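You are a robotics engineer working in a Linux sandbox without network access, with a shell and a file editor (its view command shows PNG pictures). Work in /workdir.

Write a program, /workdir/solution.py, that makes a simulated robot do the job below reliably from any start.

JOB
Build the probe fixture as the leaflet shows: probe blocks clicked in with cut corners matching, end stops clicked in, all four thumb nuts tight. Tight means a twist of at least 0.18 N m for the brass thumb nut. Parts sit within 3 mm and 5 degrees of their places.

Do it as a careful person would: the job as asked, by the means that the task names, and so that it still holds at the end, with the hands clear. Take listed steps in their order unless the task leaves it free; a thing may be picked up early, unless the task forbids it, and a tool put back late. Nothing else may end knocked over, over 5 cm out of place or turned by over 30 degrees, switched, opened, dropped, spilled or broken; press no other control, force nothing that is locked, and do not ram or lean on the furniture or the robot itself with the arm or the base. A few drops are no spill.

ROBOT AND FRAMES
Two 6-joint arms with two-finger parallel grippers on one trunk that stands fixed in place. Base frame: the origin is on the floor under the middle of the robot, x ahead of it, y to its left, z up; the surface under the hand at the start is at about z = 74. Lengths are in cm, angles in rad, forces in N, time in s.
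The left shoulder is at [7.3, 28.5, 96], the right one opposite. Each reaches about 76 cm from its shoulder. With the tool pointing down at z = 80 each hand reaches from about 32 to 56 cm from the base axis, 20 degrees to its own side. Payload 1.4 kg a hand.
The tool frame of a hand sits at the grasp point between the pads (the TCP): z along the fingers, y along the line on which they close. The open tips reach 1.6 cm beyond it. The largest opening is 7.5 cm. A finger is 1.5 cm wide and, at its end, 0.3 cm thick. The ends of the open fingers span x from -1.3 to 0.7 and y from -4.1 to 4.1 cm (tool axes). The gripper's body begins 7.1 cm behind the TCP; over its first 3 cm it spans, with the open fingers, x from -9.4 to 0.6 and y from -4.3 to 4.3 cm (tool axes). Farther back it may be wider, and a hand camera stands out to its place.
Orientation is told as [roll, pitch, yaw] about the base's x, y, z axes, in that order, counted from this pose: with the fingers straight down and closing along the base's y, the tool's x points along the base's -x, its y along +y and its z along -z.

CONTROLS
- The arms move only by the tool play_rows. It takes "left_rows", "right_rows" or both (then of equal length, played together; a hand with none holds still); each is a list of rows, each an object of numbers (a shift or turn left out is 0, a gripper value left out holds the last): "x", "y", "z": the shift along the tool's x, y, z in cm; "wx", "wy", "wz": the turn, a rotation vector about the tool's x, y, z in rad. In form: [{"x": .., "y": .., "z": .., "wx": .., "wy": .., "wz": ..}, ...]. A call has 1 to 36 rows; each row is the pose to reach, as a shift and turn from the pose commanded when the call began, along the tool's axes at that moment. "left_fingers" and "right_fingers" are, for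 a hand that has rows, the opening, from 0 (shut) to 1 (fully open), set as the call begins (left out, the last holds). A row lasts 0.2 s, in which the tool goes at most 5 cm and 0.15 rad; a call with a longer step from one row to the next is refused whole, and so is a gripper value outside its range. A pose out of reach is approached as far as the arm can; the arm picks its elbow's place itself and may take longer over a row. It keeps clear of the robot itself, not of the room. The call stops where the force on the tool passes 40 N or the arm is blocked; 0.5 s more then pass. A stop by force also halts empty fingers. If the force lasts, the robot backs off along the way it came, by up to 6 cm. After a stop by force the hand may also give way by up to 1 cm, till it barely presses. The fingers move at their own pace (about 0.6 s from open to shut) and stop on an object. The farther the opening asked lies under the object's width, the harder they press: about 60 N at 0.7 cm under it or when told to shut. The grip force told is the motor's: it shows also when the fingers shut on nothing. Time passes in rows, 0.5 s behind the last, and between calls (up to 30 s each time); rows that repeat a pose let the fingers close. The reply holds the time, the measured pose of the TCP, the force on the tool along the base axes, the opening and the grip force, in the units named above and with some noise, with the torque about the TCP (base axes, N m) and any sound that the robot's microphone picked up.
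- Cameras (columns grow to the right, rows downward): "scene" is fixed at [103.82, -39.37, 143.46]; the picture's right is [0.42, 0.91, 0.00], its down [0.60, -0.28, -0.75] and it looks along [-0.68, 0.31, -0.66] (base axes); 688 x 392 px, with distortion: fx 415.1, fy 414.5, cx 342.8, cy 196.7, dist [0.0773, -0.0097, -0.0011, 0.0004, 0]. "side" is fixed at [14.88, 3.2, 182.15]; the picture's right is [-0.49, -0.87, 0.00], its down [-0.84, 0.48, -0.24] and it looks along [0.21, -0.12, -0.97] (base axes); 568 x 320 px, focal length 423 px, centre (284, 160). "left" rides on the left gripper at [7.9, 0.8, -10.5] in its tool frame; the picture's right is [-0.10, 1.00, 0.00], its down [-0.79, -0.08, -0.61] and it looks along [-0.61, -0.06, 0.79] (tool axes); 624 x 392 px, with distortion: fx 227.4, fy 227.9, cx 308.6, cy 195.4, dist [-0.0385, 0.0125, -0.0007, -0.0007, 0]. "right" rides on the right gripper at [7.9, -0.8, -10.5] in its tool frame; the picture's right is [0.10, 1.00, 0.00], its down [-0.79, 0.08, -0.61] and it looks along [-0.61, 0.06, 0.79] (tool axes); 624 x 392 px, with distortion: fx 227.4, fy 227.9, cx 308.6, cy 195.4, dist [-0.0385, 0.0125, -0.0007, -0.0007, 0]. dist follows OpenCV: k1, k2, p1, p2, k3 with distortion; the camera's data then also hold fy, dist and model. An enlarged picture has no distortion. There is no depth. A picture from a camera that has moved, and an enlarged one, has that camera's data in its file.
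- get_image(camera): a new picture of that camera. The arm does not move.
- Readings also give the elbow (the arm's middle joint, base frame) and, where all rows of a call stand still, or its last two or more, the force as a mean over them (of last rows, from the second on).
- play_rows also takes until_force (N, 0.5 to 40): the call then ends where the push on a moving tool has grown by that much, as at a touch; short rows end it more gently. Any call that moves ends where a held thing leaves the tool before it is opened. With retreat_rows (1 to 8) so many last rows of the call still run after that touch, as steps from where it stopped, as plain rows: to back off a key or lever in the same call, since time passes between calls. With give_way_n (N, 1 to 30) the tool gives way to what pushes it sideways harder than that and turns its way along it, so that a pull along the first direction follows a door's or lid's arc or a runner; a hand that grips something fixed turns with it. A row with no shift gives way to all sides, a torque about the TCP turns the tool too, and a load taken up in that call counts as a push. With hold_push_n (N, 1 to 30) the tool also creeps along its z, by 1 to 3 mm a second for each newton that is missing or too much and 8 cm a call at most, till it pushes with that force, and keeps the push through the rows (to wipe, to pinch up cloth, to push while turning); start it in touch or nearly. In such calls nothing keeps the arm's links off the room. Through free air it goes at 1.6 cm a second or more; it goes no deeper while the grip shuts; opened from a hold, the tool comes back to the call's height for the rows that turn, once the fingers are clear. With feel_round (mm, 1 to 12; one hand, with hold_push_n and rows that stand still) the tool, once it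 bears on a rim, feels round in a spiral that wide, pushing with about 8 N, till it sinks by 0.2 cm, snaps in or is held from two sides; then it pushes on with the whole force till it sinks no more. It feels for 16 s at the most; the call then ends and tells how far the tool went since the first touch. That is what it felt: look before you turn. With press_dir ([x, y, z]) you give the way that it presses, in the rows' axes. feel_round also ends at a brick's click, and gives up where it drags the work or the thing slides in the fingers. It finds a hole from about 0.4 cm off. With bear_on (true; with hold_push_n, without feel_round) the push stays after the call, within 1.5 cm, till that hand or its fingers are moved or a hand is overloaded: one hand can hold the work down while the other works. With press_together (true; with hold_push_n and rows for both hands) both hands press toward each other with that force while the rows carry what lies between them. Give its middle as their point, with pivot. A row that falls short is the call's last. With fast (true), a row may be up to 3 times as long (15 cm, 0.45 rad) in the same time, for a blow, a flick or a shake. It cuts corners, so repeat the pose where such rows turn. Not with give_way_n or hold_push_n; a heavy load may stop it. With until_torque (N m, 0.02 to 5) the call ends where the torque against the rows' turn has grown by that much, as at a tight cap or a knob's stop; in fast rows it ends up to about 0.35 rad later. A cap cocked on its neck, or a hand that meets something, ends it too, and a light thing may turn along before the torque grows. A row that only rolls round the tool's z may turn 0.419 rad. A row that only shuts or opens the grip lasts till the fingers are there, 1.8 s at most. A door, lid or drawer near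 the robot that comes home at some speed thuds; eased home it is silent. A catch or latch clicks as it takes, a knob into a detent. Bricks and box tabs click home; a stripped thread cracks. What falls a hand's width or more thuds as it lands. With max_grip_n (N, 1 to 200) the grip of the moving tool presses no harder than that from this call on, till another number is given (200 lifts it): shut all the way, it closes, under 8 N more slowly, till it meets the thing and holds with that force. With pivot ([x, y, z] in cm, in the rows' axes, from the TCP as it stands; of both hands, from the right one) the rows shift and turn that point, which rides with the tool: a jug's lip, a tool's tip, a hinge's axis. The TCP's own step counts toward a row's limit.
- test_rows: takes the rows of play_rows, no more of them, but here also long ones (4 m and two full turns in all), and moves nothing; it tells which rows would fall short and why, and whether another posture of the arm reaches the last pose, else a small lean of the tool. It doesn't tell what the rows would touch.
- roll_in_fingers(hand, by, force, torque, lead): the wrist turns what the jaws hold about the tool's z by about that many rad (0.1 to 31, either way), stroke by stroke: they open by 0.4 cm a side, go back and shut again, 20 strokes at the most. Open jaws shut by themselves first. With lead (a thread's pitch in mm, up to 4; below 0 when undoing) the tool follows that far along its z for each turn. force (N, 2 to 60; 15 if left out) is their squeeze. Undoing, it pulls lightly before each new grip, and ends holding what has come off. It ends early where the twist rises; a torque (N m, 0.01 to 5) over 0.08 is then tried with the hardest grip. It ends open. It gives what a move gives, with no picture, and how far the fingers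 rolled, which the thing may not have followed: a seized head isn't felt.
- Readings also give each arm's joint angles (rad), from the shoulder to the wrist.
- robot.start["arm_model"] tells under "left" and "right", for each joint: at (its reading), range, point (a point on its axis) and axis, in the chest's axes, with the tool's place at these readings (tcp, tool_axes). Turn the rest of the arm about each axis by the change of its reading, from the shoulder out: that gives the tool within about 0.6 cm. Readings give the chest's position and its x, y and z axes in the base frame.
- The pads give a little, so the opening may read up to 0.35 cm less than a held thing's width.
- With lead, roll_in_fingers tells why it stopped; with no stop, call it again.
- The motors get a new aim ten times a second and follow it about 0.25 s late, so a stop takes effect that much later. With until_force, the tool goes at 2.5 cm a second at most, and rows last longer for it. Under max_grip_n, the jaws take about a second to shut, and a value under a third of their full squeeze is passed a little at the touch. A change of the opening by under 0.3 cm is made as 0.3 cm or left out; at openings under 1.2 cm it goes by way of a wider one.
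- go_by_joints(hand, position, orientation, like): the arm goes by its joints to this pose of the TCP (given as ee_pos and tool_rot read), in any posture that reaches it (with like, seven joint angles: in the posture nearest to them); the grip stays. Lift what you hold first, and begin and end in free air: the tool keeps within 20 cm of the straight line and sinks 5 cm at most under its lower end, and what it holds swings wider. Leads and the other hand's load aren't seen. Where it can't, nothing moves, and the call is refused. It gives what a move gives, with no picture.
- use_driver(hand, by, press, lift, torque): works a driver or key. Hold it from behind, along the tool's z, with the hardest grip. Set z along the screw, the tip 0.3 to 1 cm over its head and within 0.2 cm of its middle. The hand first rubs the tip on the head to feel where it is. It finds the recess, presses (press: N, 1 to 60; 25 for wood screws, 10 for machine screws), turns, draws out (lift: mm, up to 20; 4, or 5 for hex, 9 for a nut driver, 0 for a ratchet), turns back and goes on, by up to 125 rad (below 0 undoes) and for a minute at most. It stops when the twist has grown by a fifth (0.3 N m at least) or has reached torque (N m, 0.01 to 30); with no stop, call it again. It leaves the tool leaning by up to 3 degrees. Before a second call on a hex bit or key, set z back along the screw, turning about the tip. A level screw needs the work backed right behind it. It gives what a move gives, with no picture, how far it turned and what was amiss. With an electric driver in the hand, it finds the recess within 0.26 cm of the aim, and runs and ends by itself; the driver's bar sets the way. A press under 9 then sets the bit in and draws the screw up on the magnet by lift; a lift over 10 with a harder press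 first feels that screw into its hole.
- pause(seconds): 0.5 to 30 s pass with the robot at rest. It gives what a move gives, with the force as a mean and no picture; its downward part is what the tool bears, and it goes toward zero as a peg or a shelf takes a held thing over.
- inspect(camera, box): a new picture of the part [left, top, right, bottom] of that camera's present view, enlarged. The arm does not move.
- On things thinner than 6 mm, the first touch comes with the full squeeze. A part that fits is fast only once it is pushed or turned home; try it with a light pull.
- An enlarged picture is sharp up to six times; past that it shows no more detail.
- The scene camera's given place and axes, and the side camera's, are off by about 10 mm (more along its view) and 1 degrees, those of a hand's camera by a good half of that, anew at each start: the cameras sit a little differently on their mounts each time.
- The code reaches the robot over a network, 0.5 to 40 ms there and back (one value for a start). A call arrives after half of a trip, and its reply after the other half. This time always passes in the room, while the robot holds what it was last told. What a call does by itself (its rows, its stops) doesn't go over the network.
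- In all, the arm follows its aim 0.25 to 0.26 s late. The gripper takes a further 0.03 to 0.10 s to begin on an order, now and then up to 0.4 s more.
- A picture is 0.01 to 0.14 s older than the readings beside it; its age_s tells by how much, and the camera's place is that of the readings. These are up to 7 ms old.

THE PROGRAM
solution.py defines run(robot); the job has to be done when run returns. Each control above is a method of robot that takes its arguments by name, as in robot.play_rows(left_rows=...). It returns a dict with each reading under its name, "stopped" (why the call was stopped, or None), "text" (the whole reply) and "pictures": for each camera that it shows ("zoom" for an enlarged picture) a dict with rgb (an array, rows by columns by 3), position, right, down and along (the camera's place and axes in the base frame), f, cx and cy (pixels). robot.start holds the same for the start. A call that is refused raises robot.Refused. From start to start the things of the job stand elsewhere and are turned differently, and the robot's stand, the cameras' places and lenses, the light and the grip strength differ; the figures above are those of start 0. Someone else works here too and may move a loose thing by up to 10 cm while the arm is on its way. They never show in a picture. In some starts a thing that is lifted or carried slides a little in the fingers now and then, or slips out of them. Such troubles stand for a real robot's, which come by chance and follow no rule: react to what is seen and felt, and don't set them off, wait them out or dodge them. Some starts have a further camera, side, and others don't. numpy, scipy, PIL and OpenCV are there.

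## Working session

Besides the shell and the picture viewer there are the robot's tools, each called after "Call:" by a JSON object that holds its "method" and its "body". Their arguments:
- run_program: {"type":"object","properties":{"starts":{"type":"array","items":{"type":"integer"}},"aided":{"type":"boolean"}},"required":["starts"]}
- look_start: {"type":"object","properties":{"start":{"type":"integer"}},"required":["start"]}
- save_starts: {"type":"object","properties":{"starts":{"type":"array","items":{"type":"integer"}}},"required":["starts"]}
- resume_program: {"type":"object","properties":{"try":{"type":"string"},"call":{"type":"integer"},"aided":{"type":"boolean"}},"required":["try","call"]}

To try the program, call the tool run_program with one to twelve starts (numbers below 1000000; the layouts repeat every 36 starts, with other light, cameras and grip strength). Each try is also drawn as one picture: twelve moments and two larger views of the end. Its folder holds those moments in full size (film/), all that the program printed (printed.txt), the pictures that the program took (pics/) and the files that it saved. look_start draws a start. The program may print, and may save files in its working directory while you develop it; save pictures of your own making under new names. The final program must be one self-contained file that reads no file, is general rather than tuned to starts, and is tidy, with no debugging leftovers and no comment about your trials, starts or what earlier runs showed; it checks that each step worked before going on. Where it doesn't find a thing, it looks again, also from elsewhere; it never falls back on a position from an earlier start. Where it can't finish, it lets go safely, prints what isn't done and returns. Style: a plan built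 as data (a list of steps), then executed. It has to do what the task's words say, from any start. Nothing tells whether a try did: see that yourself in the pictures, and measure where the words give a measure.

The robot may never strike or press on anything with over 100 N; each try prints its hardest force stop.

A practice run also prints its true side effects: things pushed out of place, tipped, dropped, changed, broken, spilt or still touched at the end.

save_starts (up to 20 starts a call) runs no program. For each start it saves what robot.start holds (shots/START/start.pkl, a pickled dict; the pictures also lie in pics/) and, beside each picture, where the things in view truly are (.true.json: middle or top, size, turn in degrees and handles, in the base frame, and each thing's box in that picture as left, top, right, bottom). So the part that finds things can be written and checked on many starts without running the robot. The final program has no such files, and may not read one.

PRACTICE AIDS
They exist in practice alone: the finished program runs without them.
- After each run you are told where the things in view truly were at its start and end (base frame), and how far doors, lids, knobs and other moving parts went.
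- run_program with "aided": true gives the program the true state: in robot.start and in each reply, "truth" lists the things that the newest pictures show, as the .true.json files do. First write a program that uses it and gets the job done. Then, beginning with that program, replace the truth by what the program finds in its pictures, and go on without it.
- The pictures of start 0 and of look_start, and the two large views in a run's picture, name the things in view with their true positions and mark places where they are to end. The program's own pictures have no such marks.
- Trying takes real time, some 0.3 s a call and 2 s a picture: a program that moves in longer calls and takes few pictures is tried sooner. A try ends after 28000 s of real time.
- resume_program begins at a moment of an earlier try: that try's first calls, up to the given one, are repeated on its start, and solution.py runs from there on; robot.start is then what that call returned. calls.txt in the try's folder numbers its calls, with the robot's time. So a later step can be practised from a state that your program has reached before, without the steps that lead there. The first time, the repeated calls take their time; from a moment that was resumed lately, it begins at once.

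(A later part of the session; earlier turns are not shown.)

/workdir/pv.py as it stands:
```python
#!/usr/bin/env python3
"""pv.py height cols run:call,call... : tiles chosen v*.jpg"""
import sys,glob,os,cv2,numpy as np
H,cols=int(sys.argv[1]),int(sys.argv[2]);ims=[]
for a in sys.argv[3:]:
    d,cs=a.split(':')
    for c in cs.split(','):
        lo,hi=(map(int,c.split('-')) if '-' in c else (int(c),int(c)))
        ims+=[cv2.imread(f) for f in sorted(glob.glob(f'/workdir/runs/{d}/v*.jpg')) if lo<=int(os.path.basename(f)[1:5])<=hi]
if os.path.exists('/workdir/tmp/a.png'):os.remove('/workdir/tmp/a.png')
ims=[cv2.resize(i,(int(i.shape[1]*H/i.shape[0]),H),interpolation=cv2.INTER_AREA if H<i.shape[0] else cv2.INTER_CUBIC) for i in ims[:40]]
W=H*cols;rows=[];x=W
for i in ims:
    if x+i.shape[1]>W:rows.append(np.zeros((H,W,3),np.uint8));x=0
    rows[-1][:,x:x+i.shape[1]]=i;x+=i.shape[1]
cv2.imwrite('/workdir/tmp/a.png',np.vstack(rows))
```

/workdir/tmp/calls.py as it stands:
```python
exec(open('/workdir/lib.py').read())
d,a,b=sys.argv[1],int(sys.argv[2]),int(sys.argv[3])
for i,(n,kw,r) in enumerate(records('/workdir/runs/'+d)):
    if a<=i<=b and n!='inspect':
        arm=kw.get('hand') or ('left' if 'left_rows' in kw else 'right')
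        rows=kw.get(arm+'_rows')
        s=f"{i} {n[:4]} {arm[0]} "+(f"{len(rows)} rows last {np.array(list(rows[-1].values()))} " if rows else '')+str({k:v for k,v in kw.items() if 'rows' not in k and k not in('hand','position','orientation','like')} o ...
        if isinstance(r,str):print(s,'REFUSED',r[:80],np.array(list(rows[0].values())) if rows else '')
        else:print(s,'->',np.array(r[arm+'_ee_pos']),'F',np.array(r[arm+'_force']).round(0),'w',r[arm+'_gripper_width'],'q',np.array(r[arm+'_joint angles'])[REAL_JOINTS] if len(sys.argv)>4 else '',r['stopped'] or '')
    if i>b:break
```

Call:
{"method": "run_program", "body": {"starts": [18,0,28,31,33,20]}}

```text
start 18: the program ran to its end; ended at 1464 s after 1042 calls; force stops 0; side effects: none; picture: runs/032_start18/film.png
truly, at the start (base frame, cm): white floating plate middle [32.5, 40.2, 75.3], turned -85.0 degrees; steel spring middle [33.8, 22.1, 75.3], turned -131.0 degrees; steel spring middle [34.7, -34.3, 75.3], turned -13.0 degrees; steel spring middle [29.8, 2.8, 75.3], turned -150.0 degrees; steel spring middle [50.3, -30.1, 75.3], turned 154.0 degrees; red probe block middle [49.0, -17.0, 76.3], turned -91.0 degrees; yellow probe block middle [31.7, 8.0, 75.5], turned 20.0 degrees; blue probe block middle [49.1, -11.5, 76.3], turned -91.0 degrees; green probe block middle [39.3, -32.8, 75.5], turned 166.0 degrees; brass thumb nut middle [29.8, 16.4, 75.0], turned 85.0 degrees; orange end stop middle [43.4, -5.9, 75.8], turned -91.0 degrees; brass thumb nut middle [32.9, -11.3, 75.7], turned -91.0 degrees; orange end stop middle [43.3, -11.4, 75.8], turned -91.0 degrees; brass thumb nut middle [32.8, -16.8, 75.7], turned -91.0 degrees; orange end stop middle [43.2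, -16.9, 75.8], turned -91.0 degrees; brass thumb nut middle [26.1, -29.1, 75.0], turned 85.0 degrees
truly, at the end (base frame, cm): white floating plate middle [32.5, 40.2, 75.3], turned -85.0 degrees; steel spring middle [54.4, 21.5, 75.7], turned -101.0 degrees; steel spring middle [32.8, 1.5, 75.3], turned -9.0 degrees; steel spring middle [27.9, 63.8, 75.3], turned 135.0 degrees; steel spring middle [32.6, 57.9, 75.3], turned 74.0 degrees; red probe block middle [48.3, 14.9, 77.4], turned -90.0 degrees; yellow probe block middle [48.3, 11.0, 77.4], turned -90.0 degrees; blue probe block middle [41.7, 14.9, 77.4], turned -90.0 degrees; green probe block middle [41.7, 11.0, 77.4], turned -90.0 degrees; brass thumb nut middle [29.8, 16.4, 75.0], turned 85.0 degrees; orange end stop middle [43.4, -6.0, 75.8], turned -91.0 degrees; brass thumb nut middle [32.9, -11.3, 75.7], turned -91.0 degrees; orange end stop middle [43.2, -11.5, 75.8], turned -91.0 degrees; brass thumb nut middle [32.7, -16.7, 75.7], turned -91.0 degrees; orange end stop middle [43.1, -16.9, 75.8], turned -91.0 degrees; brass thumb nut middle [26.1, -29.1, 75.0], turned 85.0 degrees
Gave up: the left arm was stopped on its way. Not done: put a spring on the far right post; put a spring on the near left post; put a spring on the near right post; lay the floating plate on the springs; tighten a thumb nut on the far left post; tighten a thumb nut on the far right post; tighten a thumb nut on the near left post; tighten a thumb nut on the near right post; click in end stop 1; click in end stop 2; click in end stop 3; click in end stop 4.

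start 0: the program ran to its end; ended at 1995 s after 1032 calls; force stops 0; side effects: none; picture: runs/032_start0/film.png
truly, at the start (base frame, cm): white floating plate middle [39.6, 25.0, 75.3], turned -63.0 degrees; steel spring middle [62.4, -28.6, 75.3], turned -47.0 degrees; steel spring middle [34.8, -46.9, 75.3], turned -90.0 degrees; steel spring middle [27.0, -29.8, 75.3], turned -58.0 degrees; steel spring middle [29.6, -7.1, 75.3], turned 8.0 degrees; red probe block middle [51.4, -29.9, 76.3], turned -88.0 degrees; yellow probe block middle [26.4, -14.2, 75.5], turned -8.0 degrees; blue probe block middle [51.2, -24.4, 76.3], turned -88.0 degrees; green probe block middle [63.9, -33.4, 75.5], turned -159.0 degrees; brass thumb nut middle [36.3, -17.7, 75.7], turned -98.0 degrees; orange end stop middle [45.3, -19.1, 75.8], turned -88.0 degrees; brass thumb nut middle [35.0, -24.8, 75.7], turned -88.0 degrees; orange end stop middle [45.4, -24.6, 75.8], turned -88.0 degrees; brass thumb nut middle [38.3, -29.9, 75.7], turned -40.0 degrees; orange end stop middle [45.6, -30.1, 75.8], turned -88.0 degrees; brass thumb nut middle [41.3, -50.2, 75.0], turned -41.0 degrees
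truly, at the end (base frame, cm): white floating plate middle [45.0, -1.9, 79.7], turned -90.0 degrees; steel spring middle [50.9, -11.2, 77.1], turned -4.0 degrees; steel spring middle [39.2, 7.2, 77.1], turned 105.0 degrees; steel spring middle [39.2, -11.2, 77.1], turned -28.0 degrees; steel spring middle [50.8, 7.3, 77.1], turned 35.0 degrees; red probe block middle [48.3, 0.0, 77.4], turned -90.0 degrees; yellow probe block middle [48.3, -3.9, 77.4], turned -90.0 degrees; blue probe block middle [41.7, 0.0, 77.4], turned -90.0 degrees; green probe block middle [41.7, -3.9, 77.4], turned -89.0 degrees; brass thumb nut middle [39.2, -11.2, 80.0], turned -107.0 degrees; orange end stop middle [45.3, -19.1, 75.8], turned -88.0 degrees; brass thumb nut middle [50.8, -11.2, 80.0], turned -19.0 degrees; orange end stop middle [45.4, -24.6, 75.8], turned -88.0 degrees; brass thumb nut middle [39.2, 7.2, 80.0], turned 81.0 degrees; orange end stop middle [45.6, -30.1, 75.8], turned -88.0 degrees; brass thumb nut middle [50.8, 7.2, 80.0], turned -2.0 degrees
Gave up: the thumb nut doesn't sit in its place. Not done: tighten a thumb nut on the near right post; click in end stop 1; click in end stop 2; click in end stop 3; click in end stop 4.

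start 28: the program ran to its end; ended at 1054 s after 784 calls; force stops 0; side effects: none; picture: runs/032_start28/film.png
truly, at the start (base frame, cm): white floating plate middle [41.8, 46.3, 75.3], turned -177.0 degrees; steel spring middle [38.7, -30.8, 75.3], turned -42.0 degrees; steel spring middle [36.2, -6.5, 76.0], turned -141.0 degrees; steel spring middle [18.6, -5.6, 75.3], turned 164.0 degrees; steel spring middle [65.2, -17.0, 75.3], turned -1.0 degrees; red probe block middle [46.5, -16.5, 76.3], turned -86.0 degrees; yellow probe block middle [25.6, 13.9, 75.5], turned 145.0 degrees; blue probe block middle [46.1, -11.0, 76.3], turned -86.0 degrees; green probe block middle [36.6, -35.4, 75.5], turned 171.0 degrees; brass thumb nut middle [21.1, 1.4, 75.0], turned 70.0 degrees; orange end stop middle [39.9, -5.9, 75.8], turned -86.0 degrees; brass thumb nut middle [29.9, -12.2, 75.7], turned -86.0 degrees; orange end stop middle [40.3, -11.4, 75.8], turned -86.0 degrees; brass thumb nut middle [30.3, -17.7, 75.7], turned -86.0 degrees; orange end stop middle [40.7, -16.9, 75.8], turned -86.0 degrees; brass thumb nut middle [29.7, -26.2, 75.7], turned -146.0 degrees
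truly, at the end (base frame, cm): white floating plate middle [41.8, 46.3, 75.3], turned -177.0 degrees; steel spring middle [34.2, 22.2, 77.1], turned -47.0 degrees; steel spring middle [45.8, 22.2, 77.1], turned -137.0 degrees; steel spring middle [18.6, -5.6, 75.3], turned 164.0 degrees; steel spring middle [45.8, 3.8, 77.1], turned 11.0 degrees; red probe block middle [43.3, 15.0, 77.4], turned -90.0 degrees; yellow probe block middle [43.3, 11.1, 77.4], turned -90.0 degrees; blue probe block middle [36.7, 15.0, 77.4], turned -90.0 degrees; green probe block middle [36.7, 11.1, 77.4], turned -90.0 degrees; brass thumb nut middle [21.1, 1.4, 75.0], turned 70.0 degrees; orange end stop middle [39.9, -5.9, 75.8], turned -86.0 degrees; brass thumb nut middle [29.9, -12.2, 75.7], turned -86.0 degrees; orange end stop middle [40.3, -11.4, 75.8], turned -86.0 degrees; brass thumb nut middle [30.3, -17.7, 75.7], turned -86.0 degrees; orange end stop middle [40.7, -16.9, 75.8], turned -86.0 degrees; brass thumb nut middle [29.7, -26.2, 75.7], turned -146.0 degrees
Gave up: the spring doesn't lie as it did. Not done: put a spring on the near right post; lay the floating plate on the springs; tighten a thumb nut on the far left post; tighten a thumb nut on the far right post; tighten a thumb nut on the near left post; tighten a thumb nut on the near right post; click in end stop 1; click in end stop 2; click in end stop 3; click in end stop 4.

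start 31: the program ran to its end; ended at 635 s after 464 calls; force stops 0; side effects: none; picture: runs/032_start31/film.png
truly, at the start (base frame, cm): white floating plate middle [39.6, 38.6, 75.3], turned -167.0 degrees; steel spring middle [53.4, -35.5, 75.3], turned 108.0 degrees; steel spring middle [20.7, 1.2, 75.3], turned 42.0 degrees; steel spring middle [63.0, -27.5, 75.3], turned -5.0 degrees; steel spring middle [19.9, -16.5, 75.3], turned -144.0 degrees; red probe block middle [46.0, -22.3, 76.3], turned -90.0 degrees; yellow probe block middle [34.8, -8.4, 76.2], turned -4.0 degrees; blue probe block middle [46.0, -16.8, 76.3], turned -90.0 degrees; green probe block middle [30.6, -37.3, 75.5], turned -20.0 degrees; brass thumb nut middle [26.5, 15.2, 75.0], turned 104.0 degrees; orange end stop middle [40.2, -11.3, 75.8], turned -90.0 degrees; brass thumb nut middle [29.8, -16.7, 75.7], turned -90.0 degrees; orange end stop middle [40.2, -16.8, 75.8], turned -90.0 degrees; brass thumb nut middle [29.8, -22.2, 75.7], turned -90.0 degrees; orange end stop middle [40.2, -22.3, 75.8], turned -90.0 degrees; brass thumb nut middle [23.8, -32.1, 75.0], turned 145.0 degrees
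truly, at the end (base frame, cm): white floating plate middle [39.6, 38.6, 75.3], turned -167.0 degrees; steel spring middle [53.4, -35.5, 75.3], turned 108.0 degrees; steel spring middle [20.7, 1.2, 75.3], turned 42.0 degrees; steel spring middle [63.0, -27.5, 75.3], turned -5.0 degrees; steel spring middle [19.9, -16.5, 75.3], turned -144.0 degrees; red probe block middle [43.3, 10.0, 77.4], turned -90.0 degrees; yellow probe block middle [43.3, 6.1, 77.4], turned -90.0 degrees; blue probe block middle [36.7, 10.0, 77.4], turned -90.0 degrees; green probe block middle [36.7, 6.1, 77.4], turned -90.0 degrees; brass thumb nut middle [26.5, 15.2, 75.0], turned 104.0 degrees; orange end stop middle [40.2, -11.2, 75.8], turned -90.0 degrees; brass thumb nut middle [29.8, -16.8, 75.7], turned -90.0 degrees; orange end stop middle [40.2, -16.7, 75.8], turned -90.0 degrees; brass thumb nut middle [29.8, -22.3, 75.7], turned -90.0 degrees; orange end stop middle [40.2, -22.2, 75.8], turned -90.0 degrees; brass thumb nut middle [23.8, -32.1, 75.0], turned 145.0 degrees
Gave up: the red probe block doesn't sit in its place. Not done: click in the red probe block; put a spring on the far left post; put a spring on the far right post; put a spring on the near left post; put a spring on the near right post; lay the floating plate on the springs; tighten a thumb nut on the far left post; tighten a thumb nut on the far right post; tighten a thumb nut on the near left post; tighten a thumb nut on the near right post; click in end stop 1; click in end stop 2; click in end stop 3; click in end stop 4.

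start 33: the program ran to its end; ended at 203 s after 112 calls; force stops 0; side effects: none; picture: runs/032_start33/film.png
truly, at the start (base frame, cm): white floating plate middle [38.4, 40.0, 75.3], turned -136.0 degrees; steel spring middle [33.5, -31.5, 76.0], turned -29.0 degrees; steel spring middle [28.3, -14.1, 76.0], turned 34.0 degrees; steel spring middle [21.2, 9.0, 75.3], turned 0.0 degrees; steel spring middle [36.8, -40.4, 75.3], turned 144.0 degrees; red probe block middle [46.3, -25.9, 76.3], turned -90.0 degrees; yellow probe block middle [22.9, 0.1, 75.5], turned -139.0 degrees; blue probe block middle [46.3, -20.4, 76.3], turned -90.0 degrees; green probe block middle [20.1, -28.3, 75.5], turned -16.0 degrees; brass thumb nut middle [23.5, 15.3, 75.0], turned -132.0 degrees; orange end stop middle [40.6, -14.9, 75.8], turned -90.0 degrees; brass thumb nut middle [30.1, -20.3, 75.7], turned -90.0 degrees; orange end stop middle [40.5, -20.4, 75.8], turned -90.0 degrees; brass thumb nut middle [30.1, -25.8, 75.7], turned -90.0 degrees; orange end stop middle [40.5, -25.9, 75.8], turned -90.0 degrees; brass thumb nut middle [37.2, -31.5, 75.7], turned -15.0 degrees
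truly, at the end (base frame, cm): white floating plate middle [38.4, 40.0, 75.3], turned -136.0 degrees; steel spring middle [33.5, -31.5, 76.0], turned -29.0 degrees; steel spring middle [28.3, -14.1, 76.0], turned 34.0 degrees; steel spring middle [21.2, 9.0, 75.3], turned 0.0 degrees; steel spring middle [36.8, -40.4, 75.3], turned 144.0 degrees; red probe block middle [46.3, -25.9, 76.3], turned -90.0 degrees; yellow probe block middle [22.9, 0.1, 75.5], turned -139.0 degrees; blue probe block middle [46.3, -20.4, 76.3], turned -90.0 degrees; green probe block middle [20.1, -28.3, 75.5], turned -16.0 degrees; brass thumb nut middle [23.5, 15.3, 75.0], turned -132.0 degrees; orange end stop middle [40.6, -14.9, 75.8], turned -90.0 degrees; brass thumb nut middle [30.1, -20.3, 75.7], turned -90.0 degrees; orange end stop middle [40.5, -20.4, 75.8], turned -90.0 degrees; brass thumb nut middle [30.1, -25.8, 75.7], turned -90.0 degrees; orange end stop middle [40.5, -25.9, 75.8], turned -90.0 degrees; brass thumb nut middle [37.2, -31.5, 75.7], turned -15.0 degrees
Gave up: no way was found to take a green probe block to its place. Not done: click in the green probe block; click in the blue probe block; click in the yellow probe block; click in the red probe block; put a spring on the far left post; put a spring on the far right post; put a spring on the near left post; put a spring on the near right post; lay the floating plate on the springs; tighten a thumb nut on the far left post; tighten a thumb nut on the far right post; tighten a thumb nut on the near left post; tighten a thumb nut on the near right post; click in end stop 1; click in end stop 2; click in end stop 3; click in end stop 4.

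start 20: the program ran to its end; ended at 1788 s after 1058 calls; force stops 1, the hardest at 40 N; side effects: none; picture: runs/032_start20/film.png
truly, at the start (base frame, cm): white floating plate middle [43.9, 28.8, 75.3], turned -113.0 degrees; steel spring middle [60.5, -14.9, 75.3], turned -1.0 degrees; steel spring middle [29.8, -14.0, 75.3], turned 84.0 degrees; steel spring middle [31.2, -6.7, 75.3], turned -21.0 degrees; steel spring middle [36.4, 0.8, 75.3], turned -86.0 degrees; red probe block middle [56.0, -32.3, 76.3], turned -90.0 degrees; yellow probe block middle [41.0, -16.0, 75.5], turned 162.0 degrees; blue probe block middle [56.0, -26.8, 76.3], turned -90.0 degrees; green probe block middle [59.0, -48.8, 75.5], turned 5.0 degrees; brass thumb nut middle [55.1, -16.3, 75.0], turned -7.0 degrees; orange end stop middle [50.2, -21.2, 75.8], turned -90.0 degrees; brass thumb nut middle [44.7, -26.8, 75.7], turned -53.0 degrees; orange end stop middle [50.2, -26.7, 75.8], turned -90.0 degrees; brass thumb nut middle [39.8, -32.2, 75.7], turned -90.0 degrees; orange end stop middle [50.2, -32.2, 75.8], turned -90.0 degrees; brass thumb nut middle [29.5, -36.2, 75.0], turned 13.0 degrees
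truly, at the end (base frame, cm): white floating plate middle [49.9, -1.9, 79.7], turned 90.0 degrees; steel spring middle [44.3, -11.2, 77.1], turned 17.0 degrees; steel spring middle [44.1, 7.1, 77.1], turned -48.0 degrees; steel spring middle [55.8, -11.1, 77.1], turned -161.0 degrees; steel spring middle [55.7, 7.3, 77.1], turned 73.0 degrees; red probe block middle [53.3, 0.0, 77.4], turned -90.0 degrees; yellow probe block middle [53.3, -3.9, 77.4], turned -90.0 degrees; blue probe block middle [46.7, 0.0, 77.4], turned -90.0 degrees; green probe block middle [46.7, -3.9, 77.4], turned -90.0 degrees; brass thumb nut middle [34.8, -11.0, 75.0], turned 77.0 degrees; orange end stop middle [50.2, -21.2, 75.8], turned -90.0 degrees; brass thumb nut middle [44.8, -26.7, 75.7], turned -48.0 degrees; orange end stop middle [50.2, -26.7, 75.8], turned -90.0 degrees; brass thumb nut middle [55.8, 7.3, 80.0], turned -4.0 degrees; orange end stop middle [50.2, -32.2, 75.8], turned -90.0 degrees; brass thumb nut middle [55.8, -11.1, 80.0], turned -148.0 degrees
Gave up: the thumb nut doesn't sit in its place. Not done: tighten a thumb nut on the far right post; tighten a thumb nut on the near left post; tighten a thumb nut on the near right post; click in end stop 1; click in end stop 2; click in end stop 3; click in end stop 4.
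```

```bash
cd /workdir && for s in 18 0 28 31 33 20; do echo "== $s"; grep -h "TROUBLE\|DONE\|CPU" runs/032_start$s/log.txt | grep -v CPU | cut -c1-150 | sed 's/put a spring on the/spring/;s/click in the//;s/tighten a thumb nut on the/nut/;s/probe block//'; done; cat lg
```

```text
== 18
[139 211s] DONE  green 
[178 264s] DONE  blue 
[251 356s] TROUBLE  yellow  - the yellow probe block doesn't go into its socket
[333 457s] TROUBLE  yellow  - the yellow probe block doesn't go into its socket
[415 556s] TROUBLE  yellow  - the yellow probe block doesn't go into its socket
[466 626s] DONE  yellow 
[530 713s] DONE  red 
[566 783s] TROUBLE spring far left post - the spring doesn't sit in the fingers as it should
[619 866s] TROUBLE spring far left post - the spring doesn't sit in its place
[741 1018s] TROUBLE spring far left post - the spring doesn't go over the posts
[854 1184s] DONE spring far left post
[872 1218s] TROUBLE spring far right post - the spring doesn't sit in the fingers as it should
[1000 1389s] TROUBLE spring far right post - the spring doesn't go over the posts
[1029 1442s] TROUBLE spring far right post - the spring doesn't sit in the fingers as it should
[1033 1446s] TROUBLE spring far right post - the left arm was stopped on its way
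== 0
[135 197s] DONE  green 
[211 281s] DONE  blue 
[250 329s] DONE  yellow 
[328 419s] DONE  red 
[331 436s] TROUBLE spring far left post - the spring doesn't lie as it did
[366 492s] DONE spring far left post
[407 551s] DONE spring far right post
[460 626s] DONE spring near left post
[492 676s] DONE spring near right post
[519 708s] DONE lay the floating plate on the springs
[620 1017s] DONE nut far left post
[639 1052s] TROUBLE nut far right post - the nut can't be turned the way it is held
[753 1348s] DONE nut far right post
[881 1678s] DONE nut near left post
[985 1946s] TROUBLE nut near right post - the thumb nut doesn't sit in its place
[1000 1960s] TROUBLE nut near right post - the thumb nut doesn't sit in its place
[1015 1973s] TROUBLE nut near right post - the thumb nut doesn't sit in its place
[1029 1985s] TROUBLE nut near right post - the thumb nut doesn't sit in its place
== 28
[218 316s] DONE  green 
[257 361s] DONE  blue 
[294 415s] DONE  yellow 
[327 459s] DONE  red 
[391 553s] DONE spring far left post
[451 632s] DONE spring far right post
[485 684s] DONE spring near left post
[542 747s] TROUBLE spring near right post - the spring is not where it was
[649 870s] TROUBLE spring near right post - no spring was found
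[682 915s] TROUBLE spring near right post - the spring is not where it was
[781 1047s] TROUBLE spring near right post - the spring doesn't lie as it did
== 31
[198 299s] DONE  green 
[237 344s] DONE  blue 
[282 404s] DONE  yellow 
[316 450s] TROUBLE  red  - the red probe block doesn't sit in its place
[323 456s] TROUBLE  red  - the red probe block is not where it was
[414 568s] TROUBLE  red  - the red probe block doesn't go into its socket
[461 629s] TROUBLE  red  - the red probe block doesn't sit in its place
== 33
[103 178s] TROUBLE  green  - no way was found to take a green probe block to its place
[105 182s] TROUBLE  green  - no way was found to take a green probe block to its place
[107 187s] TROUBLE  green  - no way was found to take a green probe block to its place
[109 192s] TROUBLE  green  - no way was found to take a green probe block to its place
== 20
[211 323s] DONE  green 
[249 365s] DONE  blue 
[314 444s] DONE  yellow 
[383 531s] DONE  red 
[423 592s] DONE spring far left post
[533 722s] TROUBLE spring far right post - the spring doesn't go over the posts
[574 784s] DONE spring far right post
[584 812s] TROUBLE spring near left post - the spring doesn't lie as it did
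[623 877s] DONE spring near left post
[662 936s] TROUBLE spring near right post - the spring doesn't sit in its place
[680 974s] TROUBLE spring near right post - the spring doesn't sit in the fingers as it should
[723 1036s] DONE spring near right post
[754 1079s] DONE lay the floating plate on the springs
[788 1136s] TROUBLE nut far left post - the nut is not on its post
[884 1388s] DONE nut far left post
[905 1430s] TROUBLE nut far right post - the right arm was stopped on its way
[928 1465s] TROUBLE nut far right post - the thumb nut is not where it was
[974 1538s] TROUBLE nut far right post - the nut is not on its post
[1055 1782s] TROUBLE nut far right post - the thumb nut doesn't sit in its place
#!/bin/bash
# lg run_start from to [exclude]
awk -v a=${2:-0} -v b=${3:-99999} '{n=$1; gsub(/\[/,"",n); if (n+0>=a && n+0<=b) print}' runs/$1/log.txt | grep -vE "${4:-marks|SNAP|CPU|lifted|heat|fingers (left|right)}" | sed -E 's/ +/ /g; s/\[ /\[/g; s/ \]/\]/g; s/ probe block//; s/^\[([0-9]+) [0-9]+s\]/\1/' | cut -c1-${W:-150}
```

```bash
cd /workdir && for s in 0 20 18; do grep -h CPU runs/032_start$s/log.txt | tr '\n' ' '; echo; done; ./lg 032_start0 492 1032 'marks|SNAP|CPU|heat|displacement' | awk 'NR<95'
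```

```text
[90 143s] CPU 23 wall 238 [135 197s] CPU 26 wall 346 [211 281s] CPU 29 wall 514 [250 329s] CPU 34 wall 610 [328 419s] CPU 37 wall 794 [366 492s] CPU 62 wall 914 [407 551s] CPU 68 wall 1013 [460 626s] CPU 78 wall 1140 [492 676s] CPU 91 wall 1214 [519 708s] CPU 92 wall 1269 [620 1017s] CPU 96 wall 2021 [753 1348s] CPU 113 wall 2786 [881 1678s] CPU 122 wall 3692 
[147 229s] CPU 51 wall 389 [211 323s] CPU 57 wall 545 [249 365s] CPU 60 wall 630 [314 444s] CPU 66 wall 779 [383 531s] CPU 71 wall 944 [423 592s] CPU 80 wall 1051 [574 784s] CPU 100 wall 1370 [623 877s] CPU 127 wall 1507 [723 1036s] CPU 167 wall 1757 [754 1079s] CPU 168 wall 1823 [884 1388s] CPU 174 wall 2554 
[77 124s] CPU 22 wall 217 [139 211s] CPU 25 wall 384 [178 264s] CPU 29 wall 477 [466 626s] CPU 47 wall 1180 [530 713s] CPU 50 wall 1308 [854 1184s] CPU 120 wall 2022 
492 see spring [-0.31 -2.22 -0.83 -1.19 -0.32 -0.26] m 0.58 n 28 fill 0.92
492 DONE put a spring on the near right post
492 pick floating plate left cost 0.5 open 3.2 lean 15 rest None
496 refit floating plate 1.0 249 [-5.48 26.82 0.02 0.08 -0.09 -152.73]
496 see floating plate [1.97 1.36 0.1 0.07 0.04 0.] m 1.00 n 249 fill 1.00
500 down [0.43 -0.54 -0.08]
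501 gripped 1.39 1.35 [0.31 -0.65 -0.09]
503 refit floating plate 0.98 235 [-5.87 27.08 4.25 -0.72 0.42 -152.43]
503 see floating plate [0.05 -0.47 0.12 -0.07 -0.25 0.2] m 0.98 n 235 fill 1.00
503 SLID [0.39 0.06 -0.24 0.19 0.07 -0.26]
503 goal 0.3 [0.4 0.4 0.4] lean 15 slack 0.30
506 refit floating plate 0.96 230 [-0.18 0.25 8.49 -0.66 0.96 -178.96]
506 see floating plate [-0.03 -0.05 0.03 0.02 0.01 0.01] m 0.96 n 230 fill 1.00
506 SLID [0.05 0.02 -0.04 -0.01 -0.02 -0.01]
510 refit floating plate 0.96 232 [-0.03 0.07 6.75 -0.38 0.57 -178.87]
510 see floating plate [0. 0.01 -0.01 0.01 -0.03 -0.02] m 0.96 n 232 fill 1.00
510 SLID [-0. 0.01 0.01 0.03 -0.01 0.01]
511 above [-0.36 -0.24 0.09] [-0.67 0.35 20.06]
513 touched [0. 0.] [0.48 1.68 4.96]
515 lowered [0.08 -0.42 -0.61]
519 refit floating plate 0.93 221 [0.09 0.02 4.34 -0.01 0.17 -178.99]
519 see floating plate [-0.9 -0.17 -0.65 -0.11 -0. 0.08] m 0.93 n 221 fill 1.00
519 DONE lay the floating plate on the springs
519 pick thumb nut right cost 3.1 open 4.4 lean 30 rest None
523 see thumb nut [-1.28 1.77 0.28 -0.13 -0.02 -0.18] m 0.90 n 105 fill 0.93
527 down [-0.27 -0.01 0.83]
528 gripped 2.48 2.56 [-0.37 0.59 0.14]
530 see thumb nut [0.26 -0.08 0.49 0.04 0.07 0.] m 0.85 n 75 fill 0.94
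530 arc 13
540 above [0.26 0.36 -0.02] [-0.27 0.48 10.43]
542 touched [0. 0.] [-0.74 -1.63 5.99]
543 first stroke [1.54 2.28 5.85]
545 pull 0.19
547 run down left 26 lean 15
551 see thumb nut [-0.3 -0.79 1.09 1.57 -0.92 0.] m 0.88 n 95 fill 0.96
556 stroke 0 0.8 None [1.79 3.37 -1.9] [0.05 -0.04 0.09 0.17 -0.93 -0.32] [0.05, -0.15, 0.04]
562 stroke 1 0.73 None [1.29 2.66 -1.95] [-0.01 0.02 -0.04 0.26 -0.81 -0.43] [0.17, 0.07, 0.04]
568 stroke 2 0.67 None [1.79 2.23 1.42] [-0.05 0.4 -0.01 0.19 -0.88 -0.68] [0.08, 0.13, 0.04]
574 stroke 3 0.6 None [1.19 1.86 -1.64] [-0.05 0.06 -0.05 0.26 -0.69 -0.21] [-0.1, -0.13, -0.07]
579 stroke 4 0.54 None [1.08 1.43 -0.41] [-0.06 -0.19 0.73 -0.33 -0.58 -0.41] [0.03, 0.0, 0.0]
584 stroke 5 0.47 None [1.8 2.22 -0.49] [0.07 0.75 -1.13 1.13 -0.52 -0.59] [0.18, 0.15, 0.08]
589 stroke 6 0.41 None [2.3 2.54 0.44] [0.1 0.13 0.3 0.06 -0.61 -0.39] [0.02, 0.07, 0.09]
594 stroke 7 0.34 None [2.12 2.88 -1.62] [0.08 0.16 -0.23 0.51 -0.73 -0.4] [0.2, 0.23, 0.03]
600 stroke 8 0.28 None [1.21 2.58 -2.49] [0.08 -0.08 0.04 0.18 -0.53 -0.15] [-0.09, -0.29, 0.02]
605 stroke 9 0.21 None [1.63 1.78 -2.62] [-0.01 0.21 -0.56 0.85 -0.61 -0.44] [0.03, 0.25, 0.06]
610 stroke 10 0.15 None [1.61 3.61 -2.38] [0.2 -0.09 0.07 0.09 -0.55 0.09] [-0.05, -0.28, 0.09]
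615 stopped stopped in row 17 (left hand): the torque grew by the amount asked; the commanded pose is now the measured one []
616 stroke 11 0.08 stopped in row 17 (left hand): the torque grew by the amount asked; the commanded pose is now the measured one [-0.02 2.61 -2.1] [-
620 see thumb nut [-1.18 0.4 0.83 -0.34 -1.13 0.2] m 0.87 n 92 fill 0.95
620 DONE tighten a thumb nut on the far left post
626 identify thumb nut 2 [-8.67 -15.71 2.23] up [-0. 0. 1.] yaw 1 m 0.66 fill 0.87 score 10.2 gap 0.06
626 pick thumb nut right cost 1.3 open 4.4 lean 8 rest None
630 see thumb nut [-0.46 0.07 1.27 -0.04 -0.35 -0.01] m 0.79 n 83 fill 0.90
635 down [0.9 0.41 -0.43]
636 gripped 2.48 2.56 [0.4 0.41 -1.12]
638 see thumb nut [-0.39 -0.02 1.55 -0.03 1.01 -0.] m 0.76 n 57 fill 0.92
638 SLID [-0.18 -0.01 -1.56 0.03 1.01 -0.]
639 arc 2
639 TROUBLE tighten a thumb nut on the far right post - the nut can't be turned the way it is held
653 identify thumb nut 2 [-10.07 -22.73 2.41] up [0. -0. 1.] yaw -2 m 0.75 fill 0.92 score 11.4 gap 0.24
653 pick thumb nut right cost 1.3 open 4.4 lean 7 rest None
656 see thumb nut [-2.18 0.04 1.28 -0.11 -0.27 0.06] m 0.82 n 87 fill 0.91
660 down [0.12 -0.01 -0.5]
661 gripped 2.48 2.56 [-0.56 0.36 -0.94]
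663 see thumb nut [-0.94 0. 0.63 0.01 -0.77 0.] m 0.65 n 49 fill 0.90
663 arc 31
671 above [0.14 0.31 -0.03] [-0.4 -0.27 11.71]
673 touched [0. 0.] [0.38 -0.35 6.23]
674 first stroke [1.33 -1.98 5.82]
676 pull 0.11
679 run down right 31 lean 8
682 see thumb nut [0.88 -0.29 1.01 0.9 0.57 0.] m 0.90 n 93 fill 0.94
688 stroke 0 0.8 None [-0.16 1.25 -3.] [-0.03 -0.68 0.15 0.63 -0.35 0.46] [-0.06, 0.08, 0.07]
695 stroke 1 0.72 None [-0.55 0.65 -2.88] [0.02 -0.69 0.19 0.39 -0.35 0.2] [-0.03, -0.08, 0.07]
703 stroke 2 0.64 None [-0.76 1.03 -1.73] [-0.03 -0.45 0.02 0.44 -0.33 0.05] [0.0, -0.08, 0.07]
711 stroke 3 0.57 None [-0.45 1.52 -3.47] [-0.03 -0.72 0.11 0.62 -0.21 0.22] [-0.09, 0.0, 0.06]
719 stroke 4 0.49 None [-0.06 0.67 -1.67] [0.11 -0.7 0.49 0.2 -0.19 0.58] [-0.08, -0.27, 0.05]
726 stroke 5 0.41 None [-0.05 1.93 -0.82] [-0.05 -0.68 0.65 0.03 -0.21 0.14] [-0.09, 0.15, 0.07]
734 stroke 6 0.33 None [-0.14 0.72 -1.79] [0.05 -0.71 0.49 0.14 -0.3 0.29] [-0.05, 0.1, -0.02]
742 stroke 7 0.25 None [0.04 1.61 -1.88] [0.03 -0.6 0.24 0.46 -0.06 -0.] [-0.07, 0.15, 0.02]
748 stopped stopped in row 29 (right hand): the torque grew by the amount asked; the commanded pose is now the measured one []
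749 stroke 8 0.18 stopped in row 29 (right hand): the torque grew by the amount asked; the commanded pose is now the measured one [0.56 0.41 -2.52] [-
753 see thumb nut [-0.4 -0.01 1.42 -0.24 -1.26 0.07] m 0.93 n 96 fill 0.95
753 DONE tighten a thumb nut on the far right post
759 identify thumb nut 2 [-6.8 -27.83 2.31] up [-0. -0. 1.] yaw 1 m 0.76 fill 0.91 score 11.2 gap 0.13
759 pick thumb nut right cost 1.5 open 4.4 lean 7 rest None
762 see thumb nut [0.31 0.19 -0.21 0.02 0.11 0.07] m 0.85 n 88 fill 0.87
766 down [-0.48 0.28 -0.01]
767 gripped 2.51 2.56 [-2.37 0.27 -2.47]
769 see thumb nut [0.75 0.08 1.09 0.04 -0.19 0.] m 0.71 n 55 fill 0.84
769 arc 30
777 above [0.52 -0.05 0.19] [0.11 -0.87 12.99]
779 touched [0. 0.] [0.48 -0.07 7.44]
780 first stroke [-0.82 -2.28 7.73]
```

View /workdir/runs/032_start0/film.png

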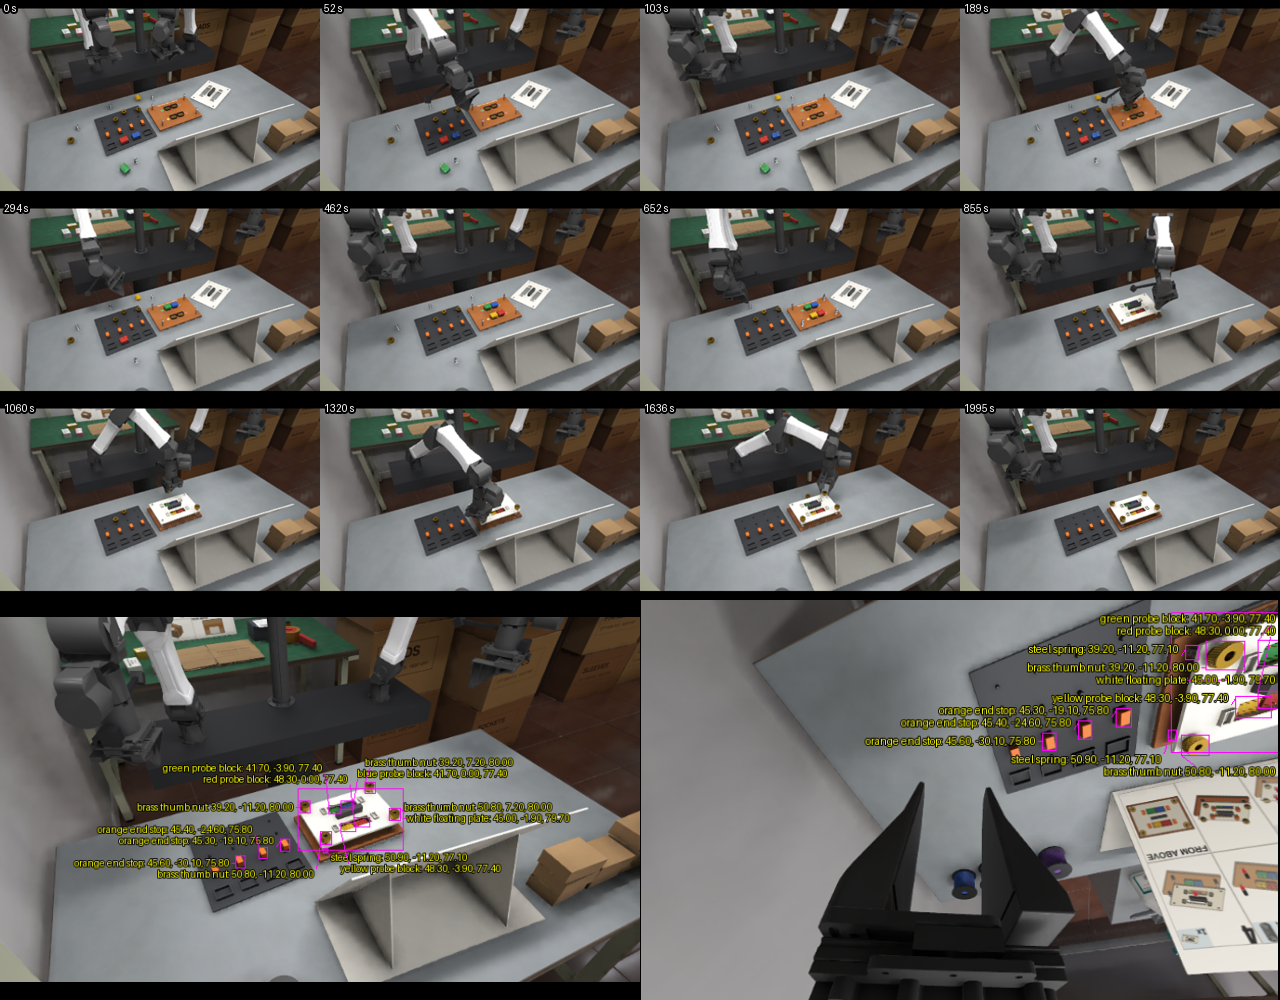

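```bash
cd /workdir && ./lg 032_start0 860 1032 'marks|SNAP|CPU|heat|displacement|stopped stopped' | sed 's/stopped in row/ROW/;s/(.* hand): the torque grew by the amount asked; the commanded pose is now the measured one//' | cut -c1-130; echo; W=220 ./lg 032_start20 754 1058 'marks|SNAP|CPU|heat|displacement|stroke [1-9].* None' | sed 's/stopped in row/ROW/;s/(.* hand): the torque grew by the amount asked; the commanded pose is now the measured one//'| cut -c1-130
```

```text
861 stroke 7 0.27 None [-1.17 0.74 -0.82] [0.04 -0.37 0.08 0.37 -0.13 0.3] [-0.16, 0.13, 0.03]
869 stroke 8 0.2 None [-0.87 -0.33 0.01] [0.15 -0.54 0.58 -0.18 -0.18 0.91] [0.2, -0.27, 0.05]
877 stroke 9 0.12 ROW 15  [-0.44 0.62 -1.53] [
881 see thumb nut [0.77 -0.77 1.77 1.46 0.16 0.59] m 0.87 n 91 fill 0.95
881 DONE tighten a thumb nut on the near left post
887 identify thumb nut 2 [-12.71 3.02 1.72] up [0. 0. 1.] yaw 0 m 0.82 fill 0.93 score 11.8 gap 0.24
887 pick thumb nut right cost 1.2 open 4.4 lean 0 rest None
890 see thumb nut [-0.35 0.09 1.78 0.15 -0.25 0.11] m 0.89 n 85 fill 0.95
894 down [0.53 0.32 0.18]
895 gripped 2.48 2.56 [-0.71 -0.42 -2.01]
897 see thumb nut [1.76 -0.04 0.7 -0.03 1.01 0.] m 0.58 n 41 fill 0.95
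897 SLID [-2.12 -0.02 -0.7 0.04 1.01 -0.]
898 arc 31
906 above [0.19 0.1 0.24] [0.04 0.4 13.52]
908 touched [0. 0.] [-0.24 0.84 10.82]
909 first stroke [1.04 -1.32 10.83]
911 pull 0.06
914 run down right 33 lean 8
917 see thumb nut [1.02 -0.38 1.45 0.43 0.62 -0.] m 0.90 n 97 fill 0.95
922 stroke 0 0.8 None [0.2 -0.45 -2.2] [0.14 -0.67 0.19 0.14 0.05 0.84] [-0.05, -0.01, 0.04]
929 stroke 1 0.72 None [0.47 -1.51 -1.8] [0.19 -0.64 0.35 -0.21 -0.21 0.64] [-0.15, 0.06, 0.07]
937 stroke 2 0.63 None [0.39 -0.11 -0.4] [0.02 -0.61 0.67 -0.58 -0.14 0.81] [0.08, -0.18, 0.03]
944 stroke 3 0.55 None [0.61 -1.27 -0.48] [0.22 -0.37 0.23 -0.12 -0.1 0.79] [-0.16, -0.14, 0.05]
951 stroke 4 0.47 None [0.3 -1.5 -1.58] [0.08 -0.61 0.43 -0.33 -0.44 0.88] [-0.08, -0.2, 0.03]
959 stroke 5 0.38 None [0.42 -1.09 -1.18] [0.06 -0.53 0.38 -0.29 -0.36 0.61] [-0.14, -0.14, 0.07]
966 stroke 6 0.3 None [0.21 -1.77 0.17] [0.15 -0.25 0.33 -0.5 -0.36 0.59] [-0.16, -0.14, 0.02]
973 stroke 7 0.22 None [0.24 -1.32 -0.63] [0.05 -0.31 0.2 -0.23 -0.4 0.37] [-0.18, 0.14, 0.09]
981 stroke 8 0.13 ROW 7  [0.34 -0.79 -0.5] [-0
985 see thumb nut [0.86 -1.46 2.65 0.48 0.23 -0.16] m 0.81 n 88 fill 0.93
985 TROUBLE tighten a thumb nut on the near right post - the thumb nut doesn't sit in its place
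987 run down right 33 lean 8
990 see thumb nut [0.49 1.04 0.35 0.08 -0.1 -0.] m 0.88 n 95 fill 0.93
996 stroke 0 0.3 ROW 3  [0.63 -0.65 -0.74] [0.
1000 see thumb nut [1.16 -0.45 2.53 0.47 0.15 0.39] m 0.90 n 97 fill 0.93
1000 TROUBLE tighten a thumb nut on the near right post - the thumb nut doesn't sit in its place
1002 run down right 33 lean 8
1005 see thumb nut [0.13 0.12 0.24 0.28 -0.06 -0.] m 0.89 n 96 fill 0.93
1011 stroke 0 0.28 ROW 3  [-0.65 0.48 0.11] [0
1015 see thumb nut [1.09 -0.45 2.49 0.36 0.28 0.84] m 0.90 n 97 fill 0.93
1015 TROUBLE tighten a thumb nut on the near right post - the thumb nut doesn't sit in its place
1017 run down right 33 lean 8
1020 see thumb nut [0.18 0.01 0.35 0.1 -0.07 0.03] m 0.90 n 97 fill 0.92
1025 stroke 0 0.28 ROW 3  [0.04 0.91 -3.86] [0
1029 see thumb nut [1. -0.59 2.38 0.36 0.22 -0.14] m 0.90 n 97 fill 0.93
1029 TROUBLE tighten a thumb nut on the near right post - the thumb nut doesn't sit in its place

754 refit floating plate 0.92 221 [0.04 0.12 4.24 -0.32 0.33 -178.79]
754 see floating plate [-0.36 -1.19 -1.6 -0.21 -0.21 0.28] m 0.92 n 221 fill 1.00
754 DONE lay the floating plate on the springs
754 pick thumb nut right cost 4.3 open 4.4 lean 45 rest None
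758 see thumb nut [0.44 0.04 -0.01 0.06 0.08 0.14] m 0.86 n 89 fill 0.94
762 down [0.23 -0.81 -0.11]
763 gripped 2.46 2.56 [-0.29 -0.78 -0.9]
765 see thumb nut [0.01 -0. -0.84 0.03 0.1 0.] m 0.51 n 28 fill 0.96
765 arc 9
773 above [0.47 0.31 -0.14] [-0.69 -0.16 15.33]
775 touched [0. 0.] [-0.45 0.74 6.93]
776 first stroke [-0.18 2.58 7.59]
778 pull 0.14
781 run down left 19 lean 30
785 see thumb nut [-0.49 0.1 -0.68 0.37 0.67 0.01] m 0.83 n 96 fill 0.95
788 TROUBLE tighten a thumb nut on the far left post - the nut is not on its post
791 run down left 18 lean 30
794 see thumb nut [-0.03 0.19 -0.17 0.16 0.26 -0.03] m 0.88 n 103 fill 0.95
799 stroke 0 0.67 None [0.35 2.28 -3.16] [-0.03 0.49 -1.17 1.13 -0.67 -0.81] [0.03, 0.09, 0.04]
879 stopped ROW 23  []
880 stroke 15 0.0 ROW 23  [0.1 0.16 -0.24] [-0.05 0. -0.1 0.09 0. 0.01] [0.01, -0.11, 0.03]
884 see thumb nut [-0.36 1.98 -1.26 -0.64 0.22 0.08] m 0.78 n 90 fill 0.95
884 DONE tighten a thumb nut on the far left post
891 identify thumb nut 2 [5.26 -14.28 1.36] up [-0. -0. 1.] yaw -3 m 0.72 fill 0.99 score 11.9 gap -0.11
891 pick thumb nut right cost 1.8 open 4.4 lean 15 rest None
894 see thumb nut [-1.75 -0.64 0.63 -0.08 0.06 -0.2] m 0.80 n 76 fill 0.96
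899 down [0.9 -0.51 0.86]
900 gripped 2.46 2.56 [0.91 0.36 -0.62]
902 see thumb nut [-0.27 -0.07 1.12 -0.02 -0.99 0.] m 0.70 n 56 fill 0.97
902 arc 21
904 stopped ROW 5 (right hand): the force on the tool passed its limit at 40 N (the readings are from after the stop); the command
905 TROUBLE tighten a thumb nut on the far right post - the right arm was stopped on its way
918 identify thumb nut 2 [-5.32 -25.04 2.48] up [-0. -0. 1.] yaw 0 m 0.81 fill 0.93 score 11.7 gap 0.30
918 pick thumb nut right cost 1.8 open 4.4 lean 15 rest None
921 see thumb nut [4.22 4.31 0.11 -0.03 -0.06 -0.] m 0.65 n 69 fill 0.85
925 down [0.67 0. -0.72]
926 gripped 2.49 2.56 [0.34 -0.3 -1.28]
927 stopped ROW 6 (right hand): the held thing left the tool; the commanded pose is now the measured one []
928 TROUBLE tighten a thumb nut on the far right post - the thumb nut is not where it was
937 identify thumb nut 2 [-20.42 -34.33 1.66] up [0. -0. 1.] yaw 0 m 0.83 fill 0.95 score 12.1 gap 0.19
937 pick thumb nut right cost 1.8 open 4.4 lean 15 rest None
940 see thumb nut [-2.29 0.15 1.16 -0.03 -0.16 0.15] m 0.84 n 89 fill 0.97
944 down [0.32 -0.15 0.81]
945 gripped 2.49 2.56 [-0.76 -0.24 -0.42]
947 see thumb nut [1.45 -0.14 0.47 -0.04 -0.71 0.] m 0.68 n 54 fill 0.98
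947 arc 21
949 RESYNC [0.49 3.26 -0.33 -0.13 0.03 0.04]
959 above [0.76 0.33 0.14] [-1.26 -1.24 9.98]
961 touched [0. 0.] [1.14 0.06 10.21]
962 first stroke [1.52 1.94 7.34]
964 pull 0.08
967 run down right 21 lean 15
968 RESYNC [0.39 2.37 -0.8 -0.09 0.02 0.03]
971 see thumb nut [1.56 1.22 -3.52 0.67 1.69 -0.01] m 0.87 n 93 fill 0.94
974 TROUBLE tighten a thumb nut on the far right post - the nut is not on its post
976 run down right 21 lean 23
979 see thumb nut [0.47 0.15 2.75 1.23 -0.82 0.06] m 0.86 n 96 fill 0.94
984 stroke 0 0.67 None [-2.78 4.46 -5.74] [-0.05 -0.03 -0.69 0.71 1.36 0.09] [0.13, 0.04, 0.08]
1050 stopped ROW 16  []
1051 stroke 13 0 ROW 16  [-4.23 1.45 -1.34] [0.01 0.01 -0.11 0.09 -0.16 -0.1] [0.02, -0.04, 0.03]
1055 see thumb nut [-3.8 2.31 -1.24 0.75 0.02 0.37] m 0.75 n 84 fill 0.72
1055 TROUBLE tighten a thumb nut on the far right post - the thumb nut doesn't sit in its place
```

```bash
cd /workdir && python3 tmp/calls.py 032_start20 902 906 q | cut -c1-330; python3 tmp/calls.py 032_start20 947 950 q| cut -c1-330; grep -h leaflet runs/032_start20/log.txt; ls runs/032_start20/film; rm -f tmp/a.png; ./pv.py 300 4 032_start20:926-935,950,951,968-972,1052-1055
```

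```text
903 play r 36 rows last [ 2.13 -1.24 -4.42 -0.52  0.19 -2.4 ]  -> [ 56.18 -12.51  85.4 ] F [-10.  -4.  -2.] w 2.46 q [ 0.32  1.22  0.41  1.32  1.36 -0.72] 
904 play r 10 rows last [-2.93 -0.77  0.14 -0.05 -0.1  -0.63]  -> [ 55.95 -12.43  81.54] F [-0. -1.  2.] w 2.46 q [ 0.33  1.28  0.42  1.3   1.32 -0.93] stopped in row 5 (right hand): the force on the tool passed its limit at 40 N (the readings are from after the stop); the commanded pose is now the measured one
905 go_b r  -> [ 56.01 -12.39  81.67] F [-2. -0.  1.] w 2.46 q [ 0.33  1.28  0.43  1.3   1.32 -0.93] 
906 play r 3 rows last [-0.09 -0.04 -0.11  0.   -0.   -0.  ]  -> [ 55.8  -12.4   81.61] F [-2. -1.  1.] w 2.46 q [ 0.33  1.27  0.45  1.29  1.32 -0.93] 
948 play r 36 rows last [18.94 16.45 -8.67 -0.49  0.23 -2.46]  -> [ 51.57 -21.98  86.74] F [ 5.  0. -0.] w 2.49 q [ 0.16  0.89  0.97  1.17  1.41 -0.46] 
949 play r 16 rows last [-9.72  6.24  2.9  -0.14 -0.13 -1.03]  -> [58.81 -9.85 86.37] F [-7. -2. -2.] w 2.49 q [ 0.34  1.22  0.37  1.29  1.25 -1.31] 
950 go_b r  -> [ 57.66 -10.29  83.98] F [-24.  -9.  -5.] w 2.49 q [ 0.34  1.23  0.45  1.28  1.25 -1.31] 
[71 105s] leaflet [16.87  0.33  0.  ] 8.666666666666668
00_0s.png
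01_54s.png
02_93s.png
03_178s.png
04_288s.png
05_399s.png
06_618s.png
07_806s.png
08_1016s.png
09_1258s.png
10_1475s.png
11_1788s.png
```

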